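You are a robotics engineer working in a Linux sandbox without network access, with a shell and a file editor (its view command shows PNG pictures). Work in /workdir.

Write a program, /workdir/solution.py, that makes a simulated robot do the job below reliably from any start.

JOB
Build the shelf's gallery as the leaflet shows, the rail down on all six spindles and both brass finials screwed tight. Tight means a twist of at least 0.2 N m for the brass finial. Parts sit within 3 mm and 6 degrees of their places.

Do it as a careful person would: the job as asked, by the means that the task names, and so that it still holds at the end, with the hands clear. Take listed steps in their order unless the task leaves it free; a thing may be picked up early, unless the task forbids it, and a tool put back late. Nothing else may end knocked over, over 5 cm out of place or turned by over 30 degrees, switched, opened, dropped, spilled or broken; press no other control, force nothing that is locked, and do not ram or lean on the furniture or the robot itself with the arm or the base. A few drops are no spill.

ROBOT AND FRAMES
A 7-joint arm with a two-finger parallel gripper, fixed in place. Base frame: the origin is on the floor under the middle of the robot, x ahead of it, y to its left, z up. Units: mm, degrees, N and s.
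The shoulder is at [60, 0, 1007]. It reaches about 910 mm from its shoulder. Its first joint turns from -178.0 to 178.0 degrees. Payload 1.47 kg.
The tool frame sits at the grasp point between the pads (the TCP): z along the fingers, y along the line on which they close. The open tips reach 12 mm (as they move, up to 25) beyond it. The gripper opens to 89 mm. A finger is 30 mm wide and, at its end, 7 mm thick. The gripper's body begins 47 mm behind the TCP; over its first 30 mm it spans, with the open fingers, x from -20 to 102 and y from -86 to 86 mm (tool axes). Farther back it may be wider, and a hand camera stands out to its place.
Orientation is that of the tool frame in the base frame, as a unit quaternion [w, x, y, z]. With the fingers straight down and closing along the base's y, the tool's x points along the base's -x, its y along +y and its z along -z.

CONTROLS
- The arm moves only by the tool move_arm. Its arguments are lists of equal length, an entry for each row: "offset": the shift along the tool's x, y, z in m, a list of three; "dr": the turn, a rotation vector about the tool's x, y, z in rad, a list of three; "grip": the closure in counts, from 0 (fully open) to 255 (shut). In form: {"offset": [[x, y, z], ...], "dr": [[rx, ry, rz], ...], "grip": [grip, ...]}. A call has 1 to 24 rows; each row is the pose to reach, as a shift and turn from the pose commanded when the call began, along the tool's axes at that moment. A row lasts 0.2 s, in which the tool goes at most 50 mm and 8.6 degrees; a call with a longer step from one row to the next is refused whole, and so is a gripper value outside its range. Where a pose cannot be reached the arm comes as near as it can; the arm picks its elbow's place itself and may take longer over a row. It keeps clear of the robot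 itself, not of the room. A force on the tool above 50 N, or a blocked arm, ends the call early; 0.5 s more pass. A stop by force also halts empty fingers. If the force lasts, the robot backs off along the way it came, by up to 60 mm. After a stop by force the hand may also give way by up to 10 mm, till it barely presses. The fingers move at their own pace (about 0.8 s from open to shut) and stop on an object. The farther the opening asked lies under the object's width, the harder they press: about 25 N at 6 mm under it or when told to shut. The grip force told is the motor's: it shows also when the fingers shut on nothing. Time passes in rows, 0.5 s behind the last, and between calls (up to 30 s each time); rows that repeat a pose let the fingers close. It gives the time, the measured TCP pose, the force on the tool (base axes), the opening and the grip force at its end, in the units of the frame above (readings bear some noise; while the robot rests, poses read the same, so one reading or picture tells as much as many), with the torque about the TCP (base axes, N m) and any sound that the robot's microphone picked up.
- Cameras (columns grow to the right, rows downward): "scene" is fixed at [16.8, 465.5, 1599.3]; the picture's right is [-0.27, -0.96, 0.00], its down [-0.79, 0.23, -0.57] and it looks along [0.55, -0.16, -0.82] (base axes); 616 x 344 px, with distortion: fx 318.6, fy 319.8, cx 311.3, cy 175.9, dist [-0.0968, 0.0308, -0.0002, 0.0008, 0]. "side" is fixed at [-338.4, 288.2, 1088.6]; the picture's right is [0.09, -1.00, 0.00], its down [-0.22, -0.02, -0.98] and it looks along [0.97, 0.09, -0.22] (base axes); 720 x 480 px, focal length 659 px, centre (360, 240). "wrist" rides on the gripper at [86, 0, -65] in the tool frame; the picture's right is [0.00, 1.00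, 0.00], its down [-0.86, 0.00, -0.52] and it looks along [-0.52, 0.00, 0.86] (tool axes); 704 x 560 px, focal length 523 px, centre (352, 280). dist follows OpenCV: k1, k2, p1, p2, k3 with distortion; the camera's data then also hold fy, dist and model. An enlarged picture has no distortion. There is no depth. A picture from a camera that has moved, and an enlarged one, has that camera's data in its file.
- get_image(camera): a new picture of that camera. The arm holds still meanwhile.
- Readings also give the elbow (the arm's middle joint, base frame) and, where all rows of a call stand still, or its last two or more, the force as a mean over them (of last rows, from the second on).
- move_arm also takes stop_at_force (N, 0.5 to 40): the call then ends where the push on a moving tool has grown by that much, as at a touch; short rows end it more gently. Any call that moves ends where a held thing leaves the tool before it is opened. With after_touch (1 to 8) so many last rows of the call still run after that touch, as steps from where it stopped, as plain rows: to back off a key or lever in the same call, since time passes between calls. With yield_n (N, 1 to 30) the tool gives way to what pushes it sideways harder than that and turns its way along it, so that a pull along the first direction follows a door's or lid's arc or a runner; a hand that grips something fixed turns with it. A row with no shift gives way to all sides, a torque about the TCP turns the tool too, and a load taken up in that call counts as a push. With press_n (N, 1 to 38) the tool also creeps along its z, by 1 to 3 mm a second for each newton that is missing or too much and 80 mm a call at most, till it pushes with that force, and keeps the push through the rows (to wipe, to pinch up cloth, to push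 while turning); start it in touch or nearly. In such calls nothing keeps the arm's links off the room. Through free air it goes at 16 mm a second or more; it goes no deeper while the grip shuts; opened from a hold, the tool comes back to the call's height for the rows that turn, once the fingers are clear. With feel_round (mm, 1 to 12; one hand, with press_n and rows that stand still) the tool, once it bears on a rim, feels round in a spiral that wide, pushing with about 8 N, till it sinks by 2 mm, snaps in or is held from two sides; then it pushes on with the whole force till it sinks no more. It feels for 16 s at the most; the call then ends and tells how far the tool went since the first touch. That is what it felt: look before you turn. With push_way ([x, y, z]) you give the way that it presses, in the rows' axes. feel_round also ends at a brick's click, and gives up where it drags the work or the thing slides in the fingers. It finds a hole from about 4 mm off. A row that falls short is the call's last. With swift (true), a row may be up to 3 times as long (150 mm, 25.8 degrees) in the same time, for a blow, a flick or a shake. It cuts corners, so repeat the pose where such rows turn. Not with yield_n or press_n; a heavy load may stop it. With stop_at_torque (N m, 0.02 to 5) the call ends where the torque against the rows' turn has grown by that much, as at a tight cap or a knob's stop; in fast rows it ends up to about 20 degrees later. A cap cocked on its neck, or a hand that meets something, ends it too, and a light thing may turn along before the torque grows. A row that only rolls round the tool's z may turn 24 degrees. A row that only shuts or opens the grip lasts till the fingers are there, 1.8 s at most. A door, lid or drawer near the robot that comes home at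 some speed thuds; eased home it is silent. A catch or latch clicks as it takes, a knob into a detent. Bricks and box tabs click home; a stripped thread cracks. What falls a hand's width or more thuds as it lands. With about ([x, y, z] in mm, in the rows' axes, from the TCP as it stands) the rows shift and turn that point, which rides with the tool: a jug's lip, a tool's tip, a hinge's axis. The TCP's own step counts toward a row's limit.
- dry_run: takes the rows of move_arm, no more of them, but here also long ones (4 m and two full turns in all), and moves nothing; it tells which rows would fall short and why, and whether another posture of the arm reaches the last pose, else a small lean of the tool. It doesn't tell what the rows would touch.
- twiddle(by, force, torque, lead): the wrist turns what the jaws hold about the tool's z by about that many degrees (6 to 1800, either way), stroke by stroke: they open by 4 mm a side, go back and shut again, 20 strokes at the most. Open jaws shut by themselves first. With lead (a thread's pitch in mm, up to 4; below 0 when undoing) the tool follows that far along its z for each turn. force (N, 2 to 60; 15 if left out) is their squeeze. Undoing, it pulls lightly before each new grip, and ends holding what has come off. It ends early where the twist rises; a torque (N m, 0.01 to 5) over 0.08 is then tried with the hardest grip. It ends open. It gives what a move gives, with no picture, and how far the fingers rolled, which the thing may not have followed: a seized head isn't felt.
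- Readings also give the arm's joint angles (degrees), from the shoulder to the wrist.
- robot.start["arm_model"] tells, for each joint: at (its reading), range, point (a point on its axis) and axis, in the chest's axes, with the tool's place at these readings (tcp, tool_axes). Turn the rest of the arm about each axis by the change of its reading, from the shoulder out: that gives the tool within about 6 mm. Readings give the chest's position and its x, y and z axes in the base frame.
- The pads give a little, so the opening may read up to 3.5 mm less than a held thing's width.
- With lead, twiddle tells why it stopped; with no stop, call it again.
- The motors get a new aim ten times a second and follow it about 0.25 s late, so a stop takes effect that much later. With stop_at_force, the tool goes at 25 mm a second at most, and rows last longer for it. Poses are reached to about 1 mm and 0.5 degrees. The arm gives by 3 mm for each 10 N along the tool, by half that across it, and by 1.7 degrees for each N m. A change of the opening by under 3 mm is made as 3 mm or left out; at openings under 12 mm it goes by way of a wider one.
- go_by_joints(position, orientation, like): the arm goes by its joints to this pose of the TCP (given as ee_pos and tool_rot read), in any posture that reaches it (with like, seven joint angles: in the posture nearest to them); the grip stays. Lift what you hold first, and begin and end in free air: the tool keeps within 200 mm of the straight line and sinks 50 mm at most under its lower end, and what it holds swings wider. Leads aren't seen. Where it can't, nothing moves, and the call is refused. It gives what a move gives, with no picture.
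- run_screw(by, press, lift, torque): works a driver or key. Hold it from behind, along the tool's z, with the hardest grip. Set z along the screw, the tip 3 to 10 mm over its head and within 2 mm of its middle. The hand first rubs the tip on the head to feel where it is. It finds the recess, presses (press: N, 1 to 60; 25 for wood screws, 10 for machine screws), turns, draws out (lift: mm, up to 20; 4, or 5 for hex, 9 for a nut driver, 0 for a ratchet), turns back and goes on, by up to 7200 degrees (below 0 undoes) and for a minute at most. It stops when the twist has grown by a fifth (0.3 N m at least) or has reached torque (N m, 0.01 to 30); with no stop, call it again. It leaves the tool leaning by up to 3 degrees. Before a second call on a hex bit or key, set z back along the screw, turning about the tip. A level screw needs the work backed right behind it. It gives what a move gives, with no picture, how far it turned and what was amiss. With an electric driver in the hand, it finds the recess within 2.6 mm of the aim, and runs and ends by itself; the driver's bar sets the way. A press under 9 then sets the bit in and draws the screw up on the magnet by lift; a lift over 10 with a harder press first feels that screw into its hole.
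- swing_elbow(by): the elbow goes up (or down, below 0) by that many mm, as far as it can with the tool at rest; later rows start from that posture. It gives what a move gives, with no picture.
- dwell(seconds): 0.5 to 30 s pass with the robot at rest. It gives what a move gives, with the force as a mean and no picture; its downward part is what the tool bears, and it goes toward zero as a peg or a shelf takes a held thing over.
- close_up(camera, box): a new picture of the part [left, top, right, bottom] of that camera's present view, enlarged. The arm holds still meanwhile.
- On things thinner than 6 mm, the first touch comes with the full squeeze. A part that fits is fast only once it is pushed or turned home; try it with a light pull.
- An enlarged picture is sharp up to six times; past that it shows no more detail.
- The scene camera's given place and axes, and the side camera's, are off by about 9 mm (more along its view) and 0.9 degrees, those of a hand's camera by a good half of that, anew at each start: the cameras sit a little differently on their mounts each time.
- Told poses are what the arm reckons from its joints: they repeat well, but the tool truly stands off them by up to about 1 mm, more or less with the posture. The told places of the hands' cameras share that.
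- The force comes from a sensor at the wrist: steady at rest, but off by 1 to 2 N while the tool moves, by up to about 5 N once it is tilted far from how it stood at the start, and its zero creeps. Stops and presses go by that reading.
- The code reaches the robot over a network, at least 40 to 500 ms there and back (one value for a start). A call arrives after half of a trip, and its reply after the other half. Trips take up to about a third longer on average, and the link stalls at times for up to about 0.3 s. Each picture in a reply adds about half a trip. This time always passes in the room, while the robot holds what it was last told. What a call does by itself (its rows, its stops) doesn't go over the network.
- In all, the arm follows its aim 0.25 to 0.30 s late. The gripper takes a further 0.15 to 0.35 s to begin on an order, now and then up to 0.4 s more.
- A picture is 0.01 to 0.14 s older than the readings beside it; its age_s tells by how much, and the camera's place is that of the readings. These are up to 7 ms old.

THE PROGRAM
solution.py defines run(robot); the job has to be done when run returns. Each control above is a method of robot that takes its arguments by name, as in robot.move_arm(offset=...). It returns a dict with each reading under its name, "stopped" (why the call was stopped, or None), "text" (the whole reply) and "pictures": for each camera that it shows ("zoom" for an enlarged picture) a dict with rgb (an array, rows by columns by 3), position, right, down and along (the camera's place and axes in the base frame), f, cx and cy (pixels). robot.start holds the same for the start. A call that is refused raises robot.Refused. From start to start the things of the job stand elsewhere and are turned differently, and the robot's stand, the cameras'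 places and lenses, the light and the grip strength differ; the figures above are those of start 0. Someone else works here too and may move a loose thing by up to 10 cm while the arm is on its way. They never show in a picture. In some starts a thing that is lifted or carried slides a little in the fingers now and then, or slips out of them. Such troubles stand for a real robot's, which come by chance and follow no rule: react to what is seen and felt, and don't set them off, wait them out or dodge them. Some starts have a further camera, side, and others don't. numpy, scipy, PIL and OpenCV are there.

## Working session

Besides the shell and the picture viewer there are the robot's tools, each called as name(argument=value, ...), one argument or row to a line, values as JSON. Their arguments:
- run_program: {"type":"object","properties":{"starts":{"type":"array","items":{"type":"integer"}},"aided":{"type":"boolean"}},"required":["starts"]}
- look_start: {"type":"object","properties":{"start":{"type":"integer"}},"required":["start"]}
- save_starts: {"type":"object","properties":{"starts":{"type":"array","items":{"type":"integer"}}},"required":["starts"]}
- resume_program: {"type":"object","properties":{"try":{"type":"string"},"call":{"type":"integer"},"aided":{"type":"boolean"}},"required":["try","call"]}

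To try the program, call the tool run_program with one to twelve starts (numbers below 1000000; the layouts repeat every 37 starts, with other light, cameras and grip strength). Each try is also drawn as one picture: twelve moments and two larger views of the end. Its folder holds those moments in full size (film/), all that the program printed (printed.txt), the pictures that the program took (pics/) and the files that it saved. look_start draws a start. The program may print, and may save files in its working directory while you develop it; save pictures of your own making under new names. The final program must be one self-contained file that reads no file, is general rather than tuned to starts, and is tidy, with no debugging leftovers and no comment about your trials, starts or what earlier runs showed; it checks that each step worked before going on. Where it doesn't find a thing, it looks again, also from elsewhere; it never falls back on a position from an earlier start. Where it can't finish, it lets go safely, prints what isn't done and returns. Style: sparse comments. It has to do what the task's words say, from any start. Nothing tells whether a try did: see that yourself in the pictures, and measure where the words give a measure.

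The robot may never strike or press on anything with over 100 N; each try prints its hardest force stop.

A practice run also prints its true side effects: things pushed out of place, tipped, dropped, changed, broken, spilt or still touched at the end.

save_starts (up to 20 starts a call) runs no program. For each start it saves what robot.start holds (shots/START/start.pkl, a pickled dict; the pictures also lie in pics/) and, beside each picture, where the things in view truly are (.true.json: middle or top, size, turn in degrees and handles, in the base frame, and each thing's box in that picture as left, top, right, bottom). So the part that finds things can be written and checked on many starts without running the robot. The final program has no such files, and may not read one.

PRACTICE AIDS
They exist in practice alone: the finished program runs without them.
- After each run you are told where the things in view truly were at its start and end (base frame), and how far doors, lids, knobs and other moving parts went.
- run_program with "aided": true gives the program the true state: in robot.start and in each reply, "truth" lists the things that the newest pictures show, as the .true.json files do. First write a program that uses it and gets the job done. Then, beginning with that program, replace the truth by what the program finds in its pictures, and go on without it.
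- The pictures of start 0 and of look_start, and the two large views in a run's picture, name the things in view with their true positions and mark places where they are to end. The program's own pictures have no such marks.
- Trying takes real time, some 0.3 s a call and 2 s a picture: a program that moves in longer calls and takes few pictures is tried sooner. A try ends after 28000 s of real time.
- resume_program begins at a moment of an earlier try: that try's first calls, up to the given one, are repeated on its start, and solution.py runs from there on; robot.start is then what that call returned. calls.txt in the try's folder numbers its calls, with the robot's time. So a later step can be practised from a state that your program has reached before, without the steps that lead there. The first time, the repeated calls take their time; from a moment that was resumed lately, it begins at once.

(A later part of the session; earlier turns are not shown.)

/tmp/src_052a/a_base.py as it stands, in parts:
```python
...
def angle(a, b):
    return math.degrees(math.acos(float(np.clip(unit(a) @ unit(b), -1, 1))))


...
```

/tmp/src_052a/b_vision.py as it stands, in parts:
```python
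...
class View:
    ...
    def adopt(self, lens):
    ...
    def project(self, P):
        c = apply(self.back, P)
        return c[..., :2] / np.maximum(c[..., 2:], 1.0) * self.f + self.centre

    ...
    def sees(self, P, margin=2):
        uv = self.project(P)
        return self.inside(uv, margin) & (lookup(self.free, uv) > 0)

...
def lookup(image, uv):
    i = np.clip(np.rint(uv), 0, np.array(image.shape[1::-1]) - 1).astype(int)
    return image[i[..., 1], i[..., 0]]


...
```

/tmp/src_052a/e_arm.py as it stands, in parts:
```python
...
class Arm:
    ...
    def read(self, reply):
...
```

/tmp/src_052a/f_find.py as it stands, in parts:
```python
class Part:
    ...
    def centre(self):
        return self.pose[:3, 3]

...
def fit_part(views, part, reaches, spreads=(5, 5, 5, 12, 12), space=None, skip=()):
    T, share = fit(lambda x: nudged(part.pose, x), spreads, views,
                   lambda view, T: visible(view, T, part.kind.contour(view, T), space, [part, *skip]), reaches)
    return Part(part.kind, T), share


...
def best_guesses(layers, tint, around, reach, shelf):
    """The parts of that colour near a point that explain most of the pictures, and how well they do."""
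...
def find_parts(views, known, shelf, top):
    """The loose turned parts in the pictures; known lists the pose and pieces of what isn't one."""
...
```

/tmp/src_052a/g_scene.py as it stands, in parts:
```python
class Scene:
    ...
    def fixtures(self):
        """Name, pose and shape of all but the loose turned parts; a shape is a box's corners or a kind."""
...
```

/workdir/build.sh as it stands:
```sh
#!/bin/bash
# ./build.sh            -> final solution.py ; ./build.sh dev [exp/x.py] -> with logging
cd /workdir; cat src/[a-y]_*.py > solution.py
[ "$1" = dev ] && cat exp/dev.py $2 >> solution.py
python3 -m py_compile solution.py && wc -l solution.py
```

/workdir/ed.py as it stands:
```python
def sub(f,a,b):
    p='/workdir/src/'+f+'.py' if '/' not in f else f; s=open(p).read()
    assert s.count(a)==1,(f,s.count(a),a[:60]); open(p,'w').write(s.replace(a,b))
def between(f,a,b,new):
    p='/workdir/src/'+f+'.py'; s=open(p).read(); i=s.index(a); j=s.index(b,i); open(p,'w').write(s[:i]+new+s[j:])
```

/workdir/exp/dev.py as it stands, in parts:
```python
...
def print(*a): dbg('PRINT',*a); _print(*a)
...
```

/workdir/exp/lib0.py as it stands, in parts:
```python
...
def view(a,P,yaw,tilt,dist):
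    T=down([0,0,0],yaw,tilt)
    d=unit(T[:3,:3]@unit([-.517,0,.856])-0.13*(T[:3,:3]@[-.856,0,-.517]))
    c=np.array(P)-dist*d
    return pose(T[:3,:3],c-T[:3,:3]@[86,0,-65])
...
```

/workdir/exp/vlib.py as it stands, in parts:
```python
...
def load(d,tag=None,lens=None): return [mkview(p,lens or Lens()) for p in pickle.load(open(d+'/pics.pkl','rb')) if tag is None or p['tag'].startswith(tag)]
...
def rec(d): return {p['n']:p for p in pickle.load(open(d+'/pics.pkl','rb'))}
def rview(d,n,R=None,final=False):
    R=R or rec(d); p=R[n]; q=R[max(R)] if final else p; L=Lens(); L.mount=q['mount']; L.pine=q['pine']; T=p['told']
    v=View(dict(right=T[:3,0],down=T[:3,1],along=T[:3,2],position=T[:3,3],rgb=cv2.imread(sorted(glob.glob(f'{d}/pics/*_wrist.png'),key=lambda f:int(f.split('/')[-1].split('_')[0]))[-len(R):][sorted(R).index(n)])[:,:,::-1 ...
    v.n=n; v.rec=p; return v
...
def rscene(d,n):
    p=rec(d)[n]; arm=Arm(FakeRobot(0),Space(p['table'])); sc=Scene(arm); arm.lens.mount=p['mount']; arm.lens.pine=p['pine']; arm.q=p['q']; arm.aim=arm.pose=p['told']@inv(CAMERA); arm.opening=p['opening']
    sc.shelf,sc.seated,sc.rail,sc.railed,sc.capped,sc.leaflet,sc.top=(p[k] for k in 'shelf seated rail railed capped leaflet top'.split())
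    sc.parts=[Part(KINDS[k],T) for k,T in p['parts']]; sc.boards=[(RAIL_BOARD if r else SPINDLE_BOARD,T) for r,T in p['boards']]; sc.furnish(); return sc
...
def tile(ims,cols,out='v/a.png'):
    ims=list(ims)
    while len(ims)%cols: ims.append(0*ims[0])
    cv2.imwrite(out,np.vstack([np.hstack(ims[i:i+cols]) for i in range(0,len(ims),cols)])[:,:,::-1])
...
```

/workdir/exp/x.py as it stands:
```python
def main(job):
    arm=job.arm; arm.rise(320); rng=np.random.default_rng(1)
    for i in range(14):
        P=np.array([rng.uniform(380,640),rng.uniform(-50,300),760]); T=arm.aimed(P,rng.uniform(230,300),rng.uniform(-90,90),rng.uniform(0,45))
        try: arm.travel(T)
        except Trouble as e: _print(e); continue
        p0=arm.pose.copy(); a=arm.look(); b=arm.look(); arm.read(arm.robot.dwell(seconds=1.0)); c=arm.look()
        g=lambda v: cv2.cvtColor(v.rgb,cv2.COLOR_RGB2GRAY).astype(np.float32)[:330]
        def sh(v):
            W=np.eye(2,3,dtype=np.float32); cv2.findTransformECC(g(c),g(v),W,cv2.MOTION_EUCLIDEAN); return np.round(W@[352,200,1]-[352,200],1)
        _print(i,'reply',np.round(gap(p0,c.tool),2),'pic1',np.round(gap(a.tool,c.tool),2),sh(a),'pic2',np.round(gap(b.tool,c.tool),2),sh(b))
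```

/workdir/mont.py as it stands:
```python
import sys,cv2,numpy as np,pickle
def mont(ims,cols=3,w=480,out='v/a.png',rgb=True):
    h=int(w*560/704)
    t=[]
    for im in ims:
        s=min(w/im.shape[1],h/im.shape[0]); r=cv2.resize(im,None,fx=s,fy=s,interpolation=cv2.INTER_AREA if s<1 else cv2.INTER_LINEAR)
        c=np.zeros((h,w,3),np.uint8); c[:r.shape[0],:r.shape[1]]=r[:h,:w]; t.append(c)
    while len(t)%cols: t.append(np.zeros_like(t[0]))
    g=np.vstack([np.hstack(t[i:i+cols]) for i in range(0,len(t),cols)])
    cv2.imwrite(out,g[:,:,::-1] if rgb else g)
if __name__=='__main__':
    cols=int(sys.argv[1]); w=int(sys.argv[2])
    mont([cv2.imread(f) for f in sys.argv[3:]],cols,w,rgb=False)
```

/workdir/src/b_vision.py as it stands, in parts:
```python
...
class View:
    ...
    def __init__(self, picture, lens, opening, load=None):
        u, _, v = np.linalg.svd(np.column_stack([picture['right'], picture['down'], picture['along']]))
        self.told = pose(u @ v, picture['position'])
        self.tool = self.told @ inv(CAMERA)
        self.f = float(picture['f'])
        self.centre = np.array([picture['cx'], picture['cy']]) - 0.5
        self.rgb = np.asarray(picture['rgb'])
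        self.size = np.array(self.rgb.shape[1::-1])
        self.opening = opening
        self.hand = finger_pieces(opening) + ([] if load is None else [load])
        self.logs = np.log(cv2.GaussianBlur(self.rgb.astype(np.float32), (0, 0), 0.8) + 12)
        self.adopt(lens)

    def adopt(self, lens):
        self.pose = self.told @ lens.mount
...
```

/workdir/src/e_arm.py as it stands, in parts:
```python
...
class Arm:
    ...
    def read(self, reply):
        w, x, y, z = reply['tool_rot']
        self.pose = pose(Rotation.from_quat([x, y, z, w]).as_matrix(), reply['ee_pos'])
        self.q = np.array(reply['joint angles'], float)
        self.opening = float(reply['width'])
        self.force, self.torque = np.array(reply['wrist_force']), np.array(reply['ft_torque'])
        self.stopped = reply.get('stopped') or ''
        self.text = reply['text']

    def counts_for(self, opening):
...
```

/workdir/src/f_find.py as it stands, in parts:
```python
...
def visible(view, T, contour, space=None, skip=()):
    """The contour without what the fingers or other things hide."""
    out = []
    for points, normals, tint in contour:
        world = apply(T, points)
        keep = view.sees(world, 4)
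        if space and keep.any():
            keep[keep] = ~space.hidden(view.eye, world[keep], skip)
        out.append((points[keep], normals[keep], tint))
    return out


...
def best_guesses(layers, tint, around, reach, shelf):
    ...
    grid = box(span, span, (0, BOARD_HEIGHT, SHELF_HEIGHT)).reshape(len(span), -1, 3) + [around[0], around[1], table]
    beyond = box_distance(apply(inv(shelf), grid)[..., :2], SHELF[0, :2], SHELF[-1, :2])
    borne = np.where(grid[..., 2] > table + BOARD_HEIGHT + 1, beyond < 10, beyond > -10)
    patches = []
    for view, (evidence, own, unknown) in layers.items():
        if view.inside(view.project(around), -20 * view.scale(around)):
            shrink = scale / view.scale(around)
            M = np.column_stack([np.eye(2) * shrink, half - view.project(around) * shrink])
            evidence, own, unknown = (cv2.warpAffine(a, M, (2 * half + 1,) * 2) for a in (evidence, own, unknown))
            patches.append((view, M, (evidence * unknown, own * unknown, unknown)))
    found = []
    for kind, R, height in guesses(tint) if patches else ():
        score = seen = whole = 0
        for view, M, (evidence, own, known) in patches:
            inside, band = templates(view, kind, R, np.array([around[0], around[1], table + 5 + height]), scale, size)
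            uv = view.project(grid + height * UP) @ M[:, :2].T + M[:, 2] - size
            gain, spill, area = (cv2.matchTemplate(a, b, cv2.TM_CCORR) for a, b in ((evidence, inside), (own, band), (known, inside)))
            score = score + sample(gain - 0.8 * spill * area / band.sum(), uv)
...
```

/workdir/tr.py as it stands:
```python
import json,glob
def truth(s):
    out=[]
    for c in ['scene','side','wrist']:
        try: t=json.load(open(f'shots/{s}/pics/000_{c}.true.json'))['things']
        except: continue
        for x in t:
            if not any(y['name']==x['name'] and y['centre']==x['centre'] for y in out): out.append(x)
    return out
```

resume_program(
  try="051_start98",
  call=426,
  aided=true,
)

```text
start 98: the program ran to its end; ended at 1099 s after 5 calls; force stops 0; side effects: none; picture: runs/052_start98/film.png
truly, at the start (base frame, mm): pine shelf board middle [567.0, 372.0, 791.0], turned -45.0 degrees; white gallery spindle middle [268.0, 559.0, 787.0], turned -45.0 degrees; green gallery spindle middle [318.0, 509.0, 787.0], turned -45.0 degrees; white gallery spindle middle [311.0, 601.0, 787.0], turned -45.0 degrees; gallery post middle [190.0, 565.0, 768.0], turned 142.0 degrees; white gallery spindle middle [664.0, 52.0, 787.0], turned -45.0 degrees; green gallery spindle middle [714.0, 3.0, 787.0], turned -45.0 degrees; white gallery spindle middle [706.0, 95.0, 787.0], turned -45.0 degrees; gallery post middle [806.0, 111.0, 777.0], turned -63.0 degrees; gallery rail middle [485.0, 254.0, 763.0], turned 139.0 degrees; brass finial middle [341.0, 623.0, 761.0], turned -152.0 degrees; brass finial middle [888.0, 86.0, 752.0], turned 159.0 degrees; rail board middle [514.0, 222.0, 748.0], turned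 -32.0 degrees; baluster board middle [728.0, 66.0, 749.0], turned -45.0 degrees
truly, at the end (base frame, mm): pine shelf board middle [567.0, 372.0, 791.0], turned -45.0 degrees; white gallery spindle middle [268.0, 559.0, 787.0], turned -45.0 degrees; green gallery spindle middle [318.0, 509.0, 787.0], turned -45.0 degrees; white gallery spindle middle [311.0, 601.0, 787.0], turned -45.0 degrees; gallery post middle [190.0, 565.0, 768.0], turned 142.0 degrees; white gallery spindle middle [664.0, 52.0, 787.0], turned -45.0 degrees; green gallery spindle middle [714.0, 3.0, 787.0], turned -45.0 degrees; white gallery spindle middle [706.0, 95.0, 787.0], turned -45.0 degrees; gallery post middle [806.0, 111.0, 777.0], turned -63.0 degrees; gallery rail middle [485.0, 254.0, 763.0], turned 139.0 degrees; brass finial middle [341.0, 623.0, 761.0], turned -152.0 degrees; brass finial middle [888.0, 86.0, 752.0], turned 159.0 degrees; spindle board middle [332.0, 573.0, 749.0], turned -45.0 degrees
```

View /workdir/runs/052_start98/both.png

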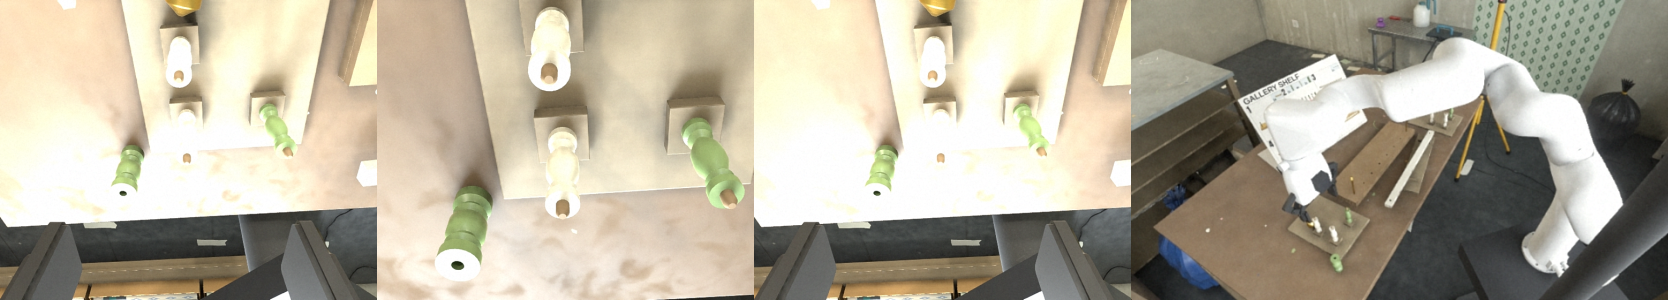

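```bash
cd /workdir && ./build.sh && cat src/a_base.py | head -60
```

```text
2216 solution.py
import math
import re
from contextlib import suppress
from functools import lru_cache

import cv2
import numpy as np
from scipy.ndimage import gaussian_filter
from scipy.optimize import least_squares
from scipy.spatial.distance import cdist
from scipy.spatial.transform import Rotation

UP = np.array([0.0, 0.0, 1.0])


def unit(v):
    v = np.asarray(v, float)
    return v / (np.linalg.norm(v, axis=-1, keepdims=True) + 1e-12)


def norm(v):
    return float(np.linalg.norm(v))


def flat(v):
    return np.array([v[0], v[1], 0.0])


def heading(deg):
    return np.array([math.cos(math.radians(deg)), math.sin(math.radians(deg)), 0.0])


def bearing(v):
    return math.degrees(math.atan2(v[1], v[0]))


def angle(a, b):
    return math.degrees(math.acos(float(np.clip(unit(a) @ unit(b), -1, 1))))


def turn(axis, deg):
    return Rotation.from_rotvec(unit(axis) * math.radians(deg)).as_matrix()


def rotvec(R):
    return Rotation.from_matrix(R).as_rotvec()


def from_rotvec(v):
    return Rotation.from_rotvec(v).as_matrix()


def align(a, b):
    """The smallest turn that takes direction a to b."""
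    c = np.cross(unit(a), unit(b))
    return turn(c if norm(c) > 1e-9 else across(a), angle(a, b))


def across(a):
    return unit(np.cross(a, [1, 0, 0] if abs(unit(a)[0]) < 0.9 else [0, 1, 0]))
```

```bash
cd /workdir && cat > solution.py <<'E'
import numpy as np, cv2, pickle
def run(robot):
    base=robot.get_image(camera='wrist')['pictures']['wrist']; out=[]
    for b in ([0,0,704,560],[0,0,704,400],[0,0,704,460],[0,0,352,280],[0,280,352,560],[0,200,200,400],[0,300,704,400],[352,0,704,280],[60,250,120,310]):
        try: r=robot.close_up(camera='wrist',box=b); out.append((b,r['pictures']['zoom'],r['time']))
        except robot.Refused as e: print(b,e)
    print(r['text'])
    pickle.dump((base,out),open('z.pkl','wb'))
E
```

```text
(no output)
```

resume_program(
  try="051_start98",
  call=426,
  aided=true,
)

```text
start 98: the program crashed; ended at 1093 s after 2 calls; force stops 0; side effects: none; picture: runs/053_start98/film.png
truly, at the start (base frame, mm): pine shelf board middle [567.0, 372.0, 791.0], turned -45.0 degrees; white gallery spindle middle [268.0, 559.0, 787.0], turned -45.0 degrees; green gallery spindle middle [318.0, 509.0, 787.0], turned -45.0 degrees; white gallery spindle middle [311.0, 601.0, 787.0], turned -45.0 degrees; gallery post middle [190.0, 565.0, 768.0], turned 142.0 degrees; white gallery spindle middle [664.0, 52.0, 787.0], turned -45.0 degrees; green gallery spindle middle [714.0, 3.0, 787.0], turned -45.0 degrees; white gallery spindle middle [706.0, 95.0, 787.0], turned -45.0 degrees; gallery post middle [806.0, 111.0, 777.0], turned -63.0 degrees; gallery rail middle [485.0, 254.0, 763.0], turned 139.0 degrees; brass finial middle [341.0, 623.0, 761.0], turned -152.0 degrees; brass finial middle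 [888.0, 86.0, 752.0], turned 159.0 degrees; rail board middle [514.0, 222.0, 748.0], turned -32.0 degrees; baluster board middle [728.0, 66.0, 749.0], turned -45.0 degrees
truly, at the end (base frame, mm): pine shelf board middle [567.0, 372.0, 791.0], turned -45.0 degrees; white gallery spindle middle [268.0, 559.0, 787.0], turned -45.0 degrees; green gallery spindle middle [318.0, 509.0, 787.0], turned -45.0 degrees; white gallery spindle middle [311.0, 601.0, 787.0], turned -45.0 degrees; gallery post middle [190.0, 565.0, 768.0], turned 142.0 degrees; white gallery spindle middle [664.0, 52.0, 787.0], turned -45.0 degrees; green gallery spindle middle [714.0, 3.0, 787.0], turned -45.0 degrees; white gallery spindle middle [706.0, 95.0, 787.0], turned -45.0 degrees; gallery post middle [806.0, 111.0, 777.0], turned -63.0 degrees; gallery rail middle [485.0, 254.0, 763.0], turned 139.0 degrees; brass finial middle [341.0, 623.0, 761.0], turned -152.0 degrees; brass finial middle [888.0, 86.0, 752.0], turned 159.0 degrees; spindle board middle [332.0, 573.0, 749.0], turned -45.0 degrees
Traceback (most recent call last):
  File "solution.py", line 5, in run
    try: r=robot.close_up(camera='wrist',box=b); out.append((b,r['pictures']['zoom'],r['time']))
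                                                                                     ~^^^^^^^^
KeyError: 'time'
```

```bash
cd /workdir && ./build.sh && cat > /tmp/a.py <<'E'
exec(open('exp/vlib.py').read())
base,out=pickle.load(open(glob.glob('runs/053_*/z.pkl')[0],'rb'))
B=np.asarray(base['rgb']); print({k:v for k,v in base.items() if k!='rgb'})
ims=[B]
for b,z,t in out:
    Z=np.asarray(z['rgb']); print(b,t,Z.shape,z['f'],z['cx'],z['cy'],np.round(z['along'],3))
    K=lambda p:np.array([[p['f'],0,p['cx']-.5],[0,p['f'],p['cy']-.5],[0,0,1]])@np.array([p['right'],p['down'],p['along']])
    H=K(base)@np.linalg.inv(K(z)); k=z['f']/base['f']
    W=cv2.warpPerspective(cv2.GaussianBlur(Z,(0,0),0.5*k),H,(704,560)); M=cv2.warpPerspective(np.ones(Z.shape[:2],np.uint8),H,(704,560),flags=cv2.INTER_NEAREST)
    ys,xs=np.nonzero(M); M=cv2.erode(M,np.ones((5,5),np.uint8))>0
    o=[]
    for lo,hi in ((30,90),(90,160),(160,210),(210,240)):
        m=M[...,None]&(B>lo)&(B<hi)
        o.append(np.median(W[m]/B[m]) if m.sum()>50 else np.nan)
    print('   covers',xs.min(),ys.min(),xs.max(),ys.max(),'gain',np.array(o),'mean',Z.mean(),'burnt',(Z[...,1]>250).mean())
    ims.append(W)
tile([cv2.resize(i,(282,224),interpolation=cv2.INTER_AREA) for i in ims],5)
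E
python3 /tmp/a.py
```

```text
2216 solution.pyTraceback (most recent call last):
  File "/tmp/a.py", line 2, in <module>
    base,out=pickle.load(open(glob.glob('runs/053_*/z.pkl')[0],'rb'))
                              ~~~~~~~~~~~~~~~~~~~~~~~~~~~~~^^^
IndexError: list index out of range
```

View /workdir/v/a.png

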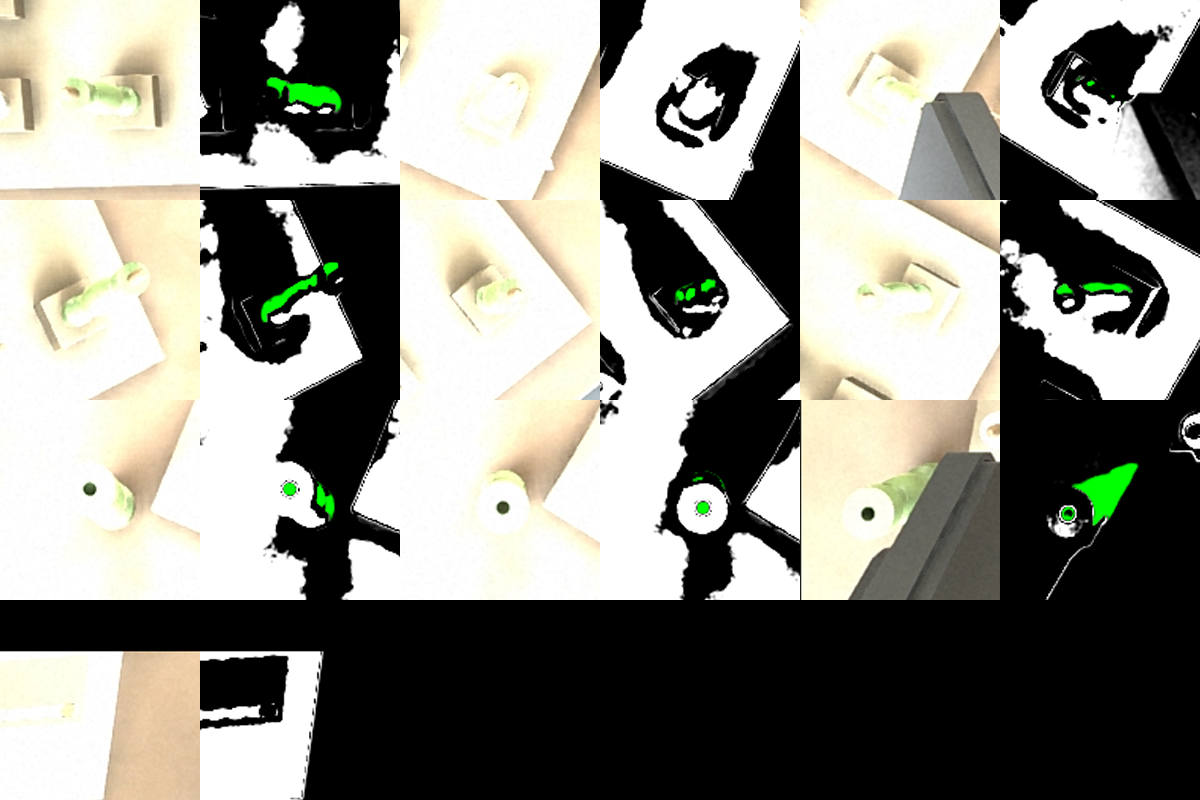

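```bash
cd /workdir && cat > solution.py <<'E'
import numpy as np, cv2, pickle
def run(robot):
    base=robot.get_image(camera='wrist')['pictures']['wrist']; out=[]
    for b in ([0,0,704,560],[0,0,704,400],[0,0,704,460],[0,0,352,280],[0,280,352,560],[0,200,200,400],[0,300,704,400],[352,0,704,280],[60,250,120,310]):
        try: r=robot.close_up(camera='wrist',box=b); out.append((b,r['pictures']['zoom'],0))
        except robot.Refused as e: print(b,e)
    print(r['text'])
    pickle.dump((base,out),open('z.pkl','wb'))
E
sed -i 's/053_/054_/' /tmp/a.py
```

```text
(no output)
```

resume_program(
  try="051_start98",
  call=426,
  aided=true,
)

```text
start 98: the program ran to its end; ended at 1095 s after 10 calls; force stops 0; side effects: none; picture: runs/054_start98/film.png
truly, at the start (base frame, mm): pine shelf board middle [567.0, 372.0, 791.0], turned -45.0 degrees; white gallery spindle middle [268.0, 559.0, 787.0], turned -45.0 degrees; green gallery spindle middle [318.0, 509.0, 787.0], turned -45.0 degrees; white gallery spindle middle [311.0, 601.0, 787.0], turned -45.0 degrees; gallery post middle [190.0, 565.0, 768.0], turned 142.0 degrees; white gallery spindle middle [664.0, 52.0, 787.0], turned -45.0 degrees; green gallery spindle middle [714.0, 3.0, 787.0], turned -45.0 degrees; white gallery spindle middle [706.0, 95.0, 787.0], turned -45.0 degrees; gallery post middle [806.0, 111.0, 777.0], turned -63.0 degrees; gallery rail middle [485.0, 254.0, 763.0], turned 139.0 degrees; brass finial middle [341.0, 623.0, 761.0], turned -152.0 degrees; brass finial middle [888.0, 86.0, 752.0], turned 159.0 degrees; rail board middle [514.0, 222.0, 748.0], turned -32.0 degrees; baluster board middle [728.0, 66.0, 749.0], turned -45.0 degrees
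truly, at the end (base frame, mm): pine shelf board middle [567.0, 372.0, 791.0], turned -45.0 degrees; white gallery spindle middle [268.0, 559.0, 787.0], turned -45.0 degrees; green gallery spindle middle [318.0, 509.0, 787.0], turned -45.0 degrees; white gallery spindle middle [311.0, 601.0, 787.0], turned -45.0 degrees; gallery post middle [190.0, 565.0, 768.0], turned 142.0 degrees; white gallery spindle middle [664.0, 52.0, 787.0], turned -45.0 degrees; green gallery spindle middle [714.0, 3.0, 787.0], turned -45.0 degrees; white gallery spindle middle [706.0, 95.0, 787.0], turned -45.0 degrees; gallery post middle [806.0, 111.0, 777.0], turned -63.0 degrees; gallery rail middle [485.0, 254.0, 763.0], turned 139.0 degrees; brass finial middle [341.0, 623.0, 761.0], turned -152.0 degrees; brass finial middle [888.0, 86.0, 752.0], turned 159.0 degrees; spindle board middle [332.0, 573.0, 749.0], turned -45.0 degrees
9.33 times; it has an f, cx and cy of its own
```

```bash
cd /workdir && ./build.sh && python3 /tmp/a.py
```

```text
2216 solution.py
{'position': array([351.3, 632.9, 969.3]), 'right': array([ 0.65, -0.76,  0.  ]), 'down': array([-0.61, -0.53,  0.59]), 'along': array([-0.44, -0.39, -0.81]), 'f': 522.6, 'cx': 352.0, 'cy': 280.0, 'age_s': 0.052}
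[0, 0, 704, 560] 0 (560, 704, 3) 522.6 352.0 280.0 [-0.45 -0.39 -0.81]
   covers 0 0 703 559 gain [1.09 1.08 1.1  1.09] mean 189.68157552083332 burnt 0.3605849228896104
[0, 0, 704, 400] 0 (560, 704, 3) 522.6 352.0 280.0 [-0.45 -0.39 -0.81]
   covers 0 0 703 559 gain [1.15 1.13 1.14 1.12] mean 194.06900449810607 burnt 0.45933441558441557
[0, 0, 704, 460] 0 (560, 704, 3) 522.6 352.0 280.0 [-0.45 -0.39 -0.81]
   covers 0 0 703 559 gain [1.09 1.08 1.09 1.08] mean 188.97957504734848 burnt 0.3498630275974026
[0, 0, 352, 280] 0 (560, 704, 3) 1045.2 704.0 560.0 [-0.45 -0.39 -0.81]
   covers 0 0 351 279 gain [1.16 1.08 1.08 1.07] mean 226.2972994453463 burnt 0.3210658482142857
[0, 280, 352, 560] 0 (560, 704, 3) 1045.2 704.0 0.0 [-0.45 -0.39 -0.81]
   covers 0 280 351 559 gain [1.09 1.06 1.09 1.09] mean 164.06502384334416 burnt 0.4375760957792208
[0, 200, 200, 400] 0 (560, 704, 3) 1463.3 985.6 224.0 [-0.45 -0.39 -0.81]
   covers 0 200 250 399 gain [1.28 1.13 1.12 1.1 ] mean 245.53456777597404 burnt 0.8716847605519481
[0, 300, 704, 400] 0 (560, 704, 3) 522.6 352.0 280.0 [-0.45 -0.39 -0.81]
   covers 0 0 703 559 gain [1.11 1.09 1.1  1.09] mean 190.49495484983765 burnt 0.37383066152597405
[352, 0, 704, 280] 0 (560, 704, 3) 1045.2 0.0 560.0 [-0.45 -0.39 -0.81]
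   covers 352 0 703 279 gain [1.24 1.09 1.07 1.07] mean 212.621190137987 burnt 0.2955560064935065
[60, 250, 120, 310] 0 (560, 704, 3) 4877.8 2797.3 280.0 [-0.45 -0.39 -0.81]
   covers 52 250 127 309 gain [ nan  nan  nan 1.07] mean 251.57813176406927 burnt 0.9862241274350649
```

View /workdir/v/a.png

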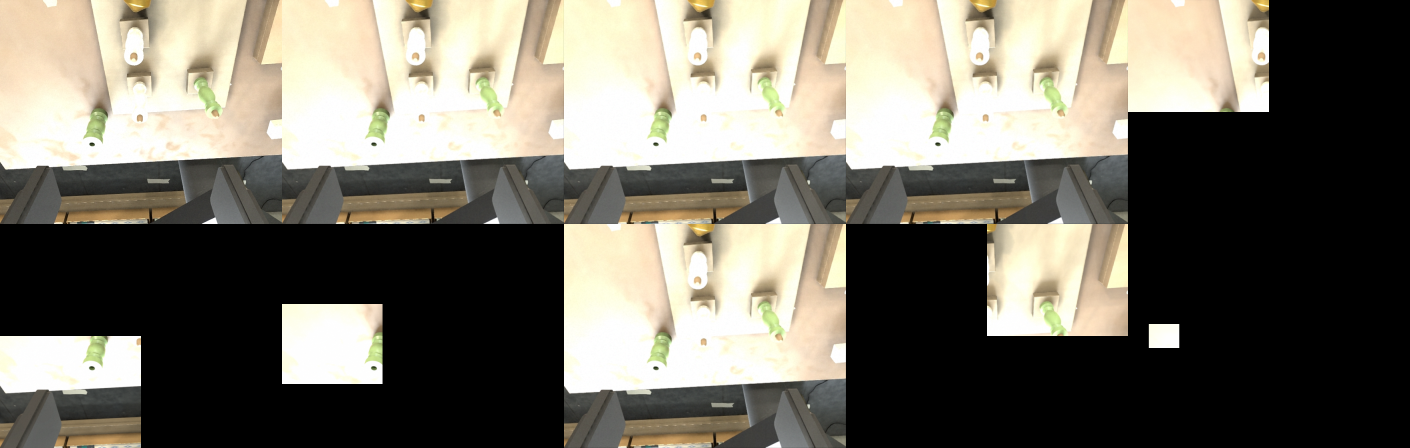

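```bash
cd /workdir && cat > solution.py <<'E'
import numpy as np, cv2, pickle
def run(robot):
    base=robot.get_image(camera='wrist')['pictures']['wrist']; out=[]
    for b in ([220,60,484,400],[0,0,704,560],[0,0,704,560],[0,280,352,560],None,[0,0,704,560],[0,0,704,560],[200,440,352,560],[0,0,704,560],[220,60,484,400]):
        if b is None: robot.dwell(seconds=20); continue
        r=robot.close_up(camera='wrist',box=b); out.append((b,r['pictures']['zoom'],0))
    pickle.dump((base,out),open('z.pkl','wb'))
E
sed -i 's/054_/055_/' /tmp/a.py
```

```text
(no output)
```

resume_program(
  try="051_start98",
  call=426,
  aided=true,
)

```text
start 98: the program ran to its end; ended at 1116 s after 11 calls; force stops 0; side effects: none; picture: runs/055_start98/film.png
truly, at the start (base frame, mm): pine shelf board middle [567.0, 372.0, 791.0], turned -45.0 degrees; white gallery spindle middle [268.0, 559.0, 787.0], turned -45.0 degrees; green gallery spindle middle [318.0, 509.0, 787.0], turned -45.0 degrees; white gallery spindle middle [311.0, 601.0, 787.0], turned -45.0 degrees; gallery post middle [190.0, 565.0, 768.0], turned 142.0 degrees; white gallery spindle middle [664.0, 52.0, 787.0], turned -45.0 degrees; green gallery spindle middle [714.0, 3.0, 787.0], turned -45.0 degrees; white gallery spindle middle [706.0, 95.0, 787.0], turned -45.0 degrees; gallery post middle [806.0, 111.0, 777.0], turned -63.0 degrees; gallery rail middle [485.0, 254.0, 763.0], turned 139.0 degrees; brass finial middle [341.0, 623.0, 761.0], turned -152.0 degrees; brass finial middle [888.0, 86.0, 752.0], turned 159.0 degrees; rail board middle [514.0, 222.0, 748.0], turned -32.0 degrees; baluster board middle [728.0, 66.0, 749.0], turned -45.0 degrees
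truly, at the end (base frame, mm): pine shelf board middle [567.0, 372.0, 791.0], turned -45.0 degrees; white gallery spindle middle [268.0, 559.0, 787.0], turned -45.0 degrees; green gallery spindle middle [318.0, 509.0, 787.0], turned -45.0 degrees; white gallery spindle middle [311.0, 601.0, 787.0], turned -45.0 degrees; gallery post middle [190.0, 565.0, 768.0], turned 142.0 degrees; white gallery spindle middle [664.0, 52.0, 787.0], turned -45.0 degrees; green gallery spindle middle [714.0, 3.0, 787.0], turned -45.0 degrees; white gallery spindle middle [706.0, 95.0, 787.0], turned -45.0 degrees; gallery post middle [806.0, 111.0, 777.0], turned -63.0 degrees; gallery rail middle [485.0, 254.0, 763.0], turned 139.0 degrees; brass finial middle [341.0, 623.0, 761.0], turned -152.0 degrees; brass finial middle [888.0, 86.0, 752.0], turned 159.0 degrees; spindle board middle [332.0, 573.0, 749.0], turned -45.0 degrees
```

```bash
cd /workdir && ./build.sh && python3 /tmp/a.py | grep covers; cat > /tmp/c.py <<'E'
import glob,pickle,numpy as np,cv2
o=[]
for d in sorted(glob.glob('runs/04[5-9]_*')+glob.glob('runs/05[01]_*')):
    try: P=pickle.load(open(d+'/pics.pkl','rb'))
    except Exception: continue
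    f=sorted(glob.glob(d+'/pics/*_wrist.png'))[0]; im=cv2.imread(f)
    o.append((round(float(np.exp(P[-1]['pine'][1])-12)),d[5:],f[-13:],im.mean().round(),np.percentile(im,[50,90,99])))
for x in sorted(o)[::6]+sorted(o)[-3:]: print(*x)
E
python3 /tmp/c.py
```

```text
2216 solution.py
   covers 138 60 565 399 gain [0.99 0.94 0.92 0.91] mean 209.23019987824676 burnt 0.1733893060064935
   covers 0 0 703 559 gain [1.05 1.04 1.05 1.05] mean 184.9614287405303 burnt 0.2870282061688312
   covers 0 0 703 559 gain [1.09 1.08 1.09 1.08] mean 188.97721354166666 burnt 0.34977171266233764
   covers 0 280 351 559 gain [1.08 1.05 1.07 1.08] mean 163.32276616612555 burnt 0.4341035917207792
   covers 0 0 703 559 gain [1.11 1.09 1.1  1.09] mean 190.39348535579003 burnt 0.3728008319805195
   covers 0 0 703 559 gain [1.11 1.09 1.1  1.09] mean 190.4834221117424 burnt 0.3735922280844156
   covers 200 439 351 559 gain [1.71 1.66 1.41 1.14] mean 145.48952499323593 burnt 0.059420657467532466
   covers 0 0 703 559 gain [1.06 1.05 1.06 1.06] mean 186.02408685064935 burnt 0.3028256899350649
   covers 138 60 565 399 gain [1.22 1.15 1.12 1.09] mean 235.02056953463205 burnt 0.6303571428571428
91 047_start81 000_wrist.png 97.0 [ 91. 136. 240.]
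98 046_start59 000_wrist.png 87.0 [ 82. 125. 201.]
105 047_start84 000_wrist.png 104.0 [ 91. 196. 234.]
112 047_start70 000_wrist.png 88.0 [ 76. 171. 205.]
114 050_start70 000_wrist.png 88.0 [ 76. 171. 205.]
117 050_start91 000_wrist.png 84.0 [ 78. 131. 215.]
120 050_start97 000_wrist.png 86.0 [ 72. 133. 212.]
128 045_start60 000_wrist.png 111.0 [ 98. 175. 255.]
131 051_start138 000_wrist.png 90.0 [ 82. 152. 217.]
145 045_start68 000_wrist.png 85.0 [ 68. 138. 198.]
150 050_start94 000_wrist.png 109.0 [ 91. 173. 249.]
150 050_start94 000_wrist.png 109.0 [ 91. 173. 249.]
171 046_start78 000_wrist.png 100.0 [ 82. 185. 238.]
205 051_start98 000_wrist.png 181.0 [157. 255. 255.]
```

```bash
cd /workdir && cat > /tmp/c.py <<'E'
import glob,numpy as np,cv2,re
o={}
for f in glob.glob('shots/*/pics/*_wrist.png')+glob.glob('runs/*/pics/000_wrist.png'):
    s=int(re.search(r'(?:shots/|start)(\d+)',f)[1])
    if s in o or f.startswith('runs') and len(glob.glob(f[:-13]+'*_wrist.png'))<60: continue
    im=cv2.imread(f); o[s]=(round(im.mean()),round(float((im[...,1]>250).mean()),2))
print(len(o)); print(sorted((v,k) for k,v in o.items())[-14:]); print(sorted((v,k) for k,v in o.items())[:6]); print(sorted((v[::-1],k) for k,v in o.items())[-10:])
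E
python3 /tmp/c.py
```

```text
165
[((112, 0.0), 157), ((112, 0.03), 85), ((114, 0.0), 92), ((114, 0.01), 156), ((116, 0.04), 111), ((117, 0.04), 126), ((121, 0.05), 106), ((121, 0.06), 69), ((124, 0.01), 49), ((125, 0.06), 112), ((125, 0.06), 121), ((129, 0.07), 55), ((134, 0.04), 147), ((181, 0.24), 98)]
[((71, 0.0), 74), ((75, 0.0), 118), ((77, 0.0), 107), ((78, 0.0), 17), ((78, 0.0), 104), ((78, 0.0), 139)]
[((0.04, 116), 111), ((0.04, 117), 126), ((0.04, 134), 147), ((0.05, 110), 27), ((0.05, 121), 106), ((0.06, 121), 69), ((0.06, 125), 112), ((0.06, 125), 121), ((0.07, 129), 55), ((0.24, 181), 98)]
```

```bash
cd /workdir && PYTHONPATH=. python3 - <<'E'
from ed import *
sub('b_vision','''        self.adopt(lens)

''','''        burnt = (self.logs[..., 1] > BURNT).astype(np.float32)
        self.glare = burnt * (burnt.mean() > 0.1)
        self.blank = cv2.erode(self.glare * (self.logs[..., 2] > BURNT - 0.04), np.ones((5, 5), np.uint8))
        self.adopt(lens)

''')
sub('f_find','''    """The contour without what the fingers or other things hide."""''','''    """The contour without what the fingers, other things or glare hide."""''')
sub('f_find','''        keep = view.sees(world, 4)
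''','''        keep = view.sees(world, 4) & (lookup(view.blank, view.project(world)) == 0)
''')
sub('f_find','''            evidence, own, unknown = (cv2.warpAffine(a, M, (2 * half + 1,) * 2) for a in (evidence, own, unknown))
''','''            evidence, own, unknown, glare = (cv2.warpAffine(a, M, (2 * half + 1,) * 2) for a in (evidence, own, unknown, view.glare))
            unknown *= 1 - glare * (1 - own)
''')
sub('e_arm','''        self.text = reply['text']
''','')
E
grep -n "\.text\b" src/*.py exp/dev.py exp/*.py | grep -v "r\['text'\]" | head -5
cat > /tmp/a.py <<'E'
exec(open('exp/vlib.py').read())
d='runs/051_start98'; R=rec(d); ns=sorted(R)
k=[n for n in ns if int(sys.argv[1])<n<int(sys.argv[2])][:9]; print(k)
sc=rscene(d,k[0]); vs=[rview(d,n,R,True) for n in k]; print([round(float(v.glare.mean()),2) for v in vs])
known = [(T, shape.rough if isinstance(shape, Kind) else [shape]) for name, T, shape in sc.fixtures() if name != 'shelf' and name[0] != 'board']
def identify(views, layers, tint, around, shelf):
    options = best_guesses(layers, tint, around, 40, shelf)
    options = options and best_guesses(layers, tint, options[0][0].centre, 10, shelf)
    fits = [(*fit_part(views, part, (4, 2, 1.2)), quality) for part, quality in options]
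    if tint=='green' or fits and tint=='white': print(tint,around,[(p.kind.name,p.centre.round().tolist(),round(float(s),2),round(float(q),2)) for p,s,q in sorted(fits,key=lambda f:-f[1])[:1]])
    fits = [(share + 0.3 * quality - part.unrest, part) for part, share, quality in fits
            if share > (0.38 if tint == 'brass' else 0.5) + 1.2 * max(0, 0.35 - quality)]
    return max(fits, key=lambda f: f[0])[1] if fits else None
t=time.time(); P=find_parts(vs,known,sc.shelf,sc.top); print(time.time()-t)
for p in P: print('FOUND',p.kind.name,p.centre,round(angle(p.axis,UP)))
E
python3 /tmp/a.py 64 82 > /tmp/o1 & python3 /tmp/a.py 113 128 > /tmp/o2; wait; for f in /tmp/o1 /tmp/o2; do grep -v "^white" $f; grep -c "^white" $f; done
```

```text
[65, 67, 69, 71, 74, 76, 78, 80]
[0.31, 0.4, 0.45, 0.57, 0.22, 0.29, 0.36, 0.21]
green [318.58 510.36 776.26] [('green spindle', [319.0, 510.0, 788.0], 0.43, 0.58)]
green [197.73 566.37 776.26] [('post', [192.0, 565.0, 774.0], 0.5, 0.29)]
green [804.53 119.21 776.26] []
green [712.3   10.66 776.26] [('green spindle', [715.0, 4.0, 788.0], 0.5, 0.21)]
green [414.74 422.15 776.26] []
65.2489640712738
FOUND finial [339.92 621.09 762.68] 90
FOUND finial [891.53  85.16 756.78] 69
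FOUND white spindle [412.06 254.67 748.5 ] 89
FOUND white spindle [726.52  47.84 750.31] 93
FOUND white spindle [463.82 221.6  746.42] 89
FOUND white spindle [235.78 539.33 746.49] 94
FOUND white spindle [684.61  11.43 746.43] 86
FOUND white spindle [695.75 -30.57 745.62] 87
FOUND white spindle [707.33  95.26 789.3 ] 0
163
[114, 116, 118, 120, 122, 124, 126]
[0.33, 0.44, 0.43, 0.46, 0.26, 0.17, 0.38]
green [314.78 510.33 776.01] [('green spindle', [319.0, 510.0, 788.0], 0.36, 0.53)]
green [213.4  559.14 776.01] [('post', [191.0, 565.0, 768.0], 0.54, 0.59)]
green [798.84 124.14 776.01] [('post', [807.0, 113.0, 779.0], 0.6, 0.66)]
green [417.94 419.47 776.01] []
41.26248049736023
FOUND post [190.99 565.26 768.27] 1
FOUND post [806.78 112.72 779.16] 1
FOUND finial [339.85 621.5  762.84] 88
FOUND finial [892.3   85.   753.83] 72
FOUND white spindle [707.39  95.23 788.81] 0
FOUND white spindle [248.01 527.33 746.85] 95
113
```

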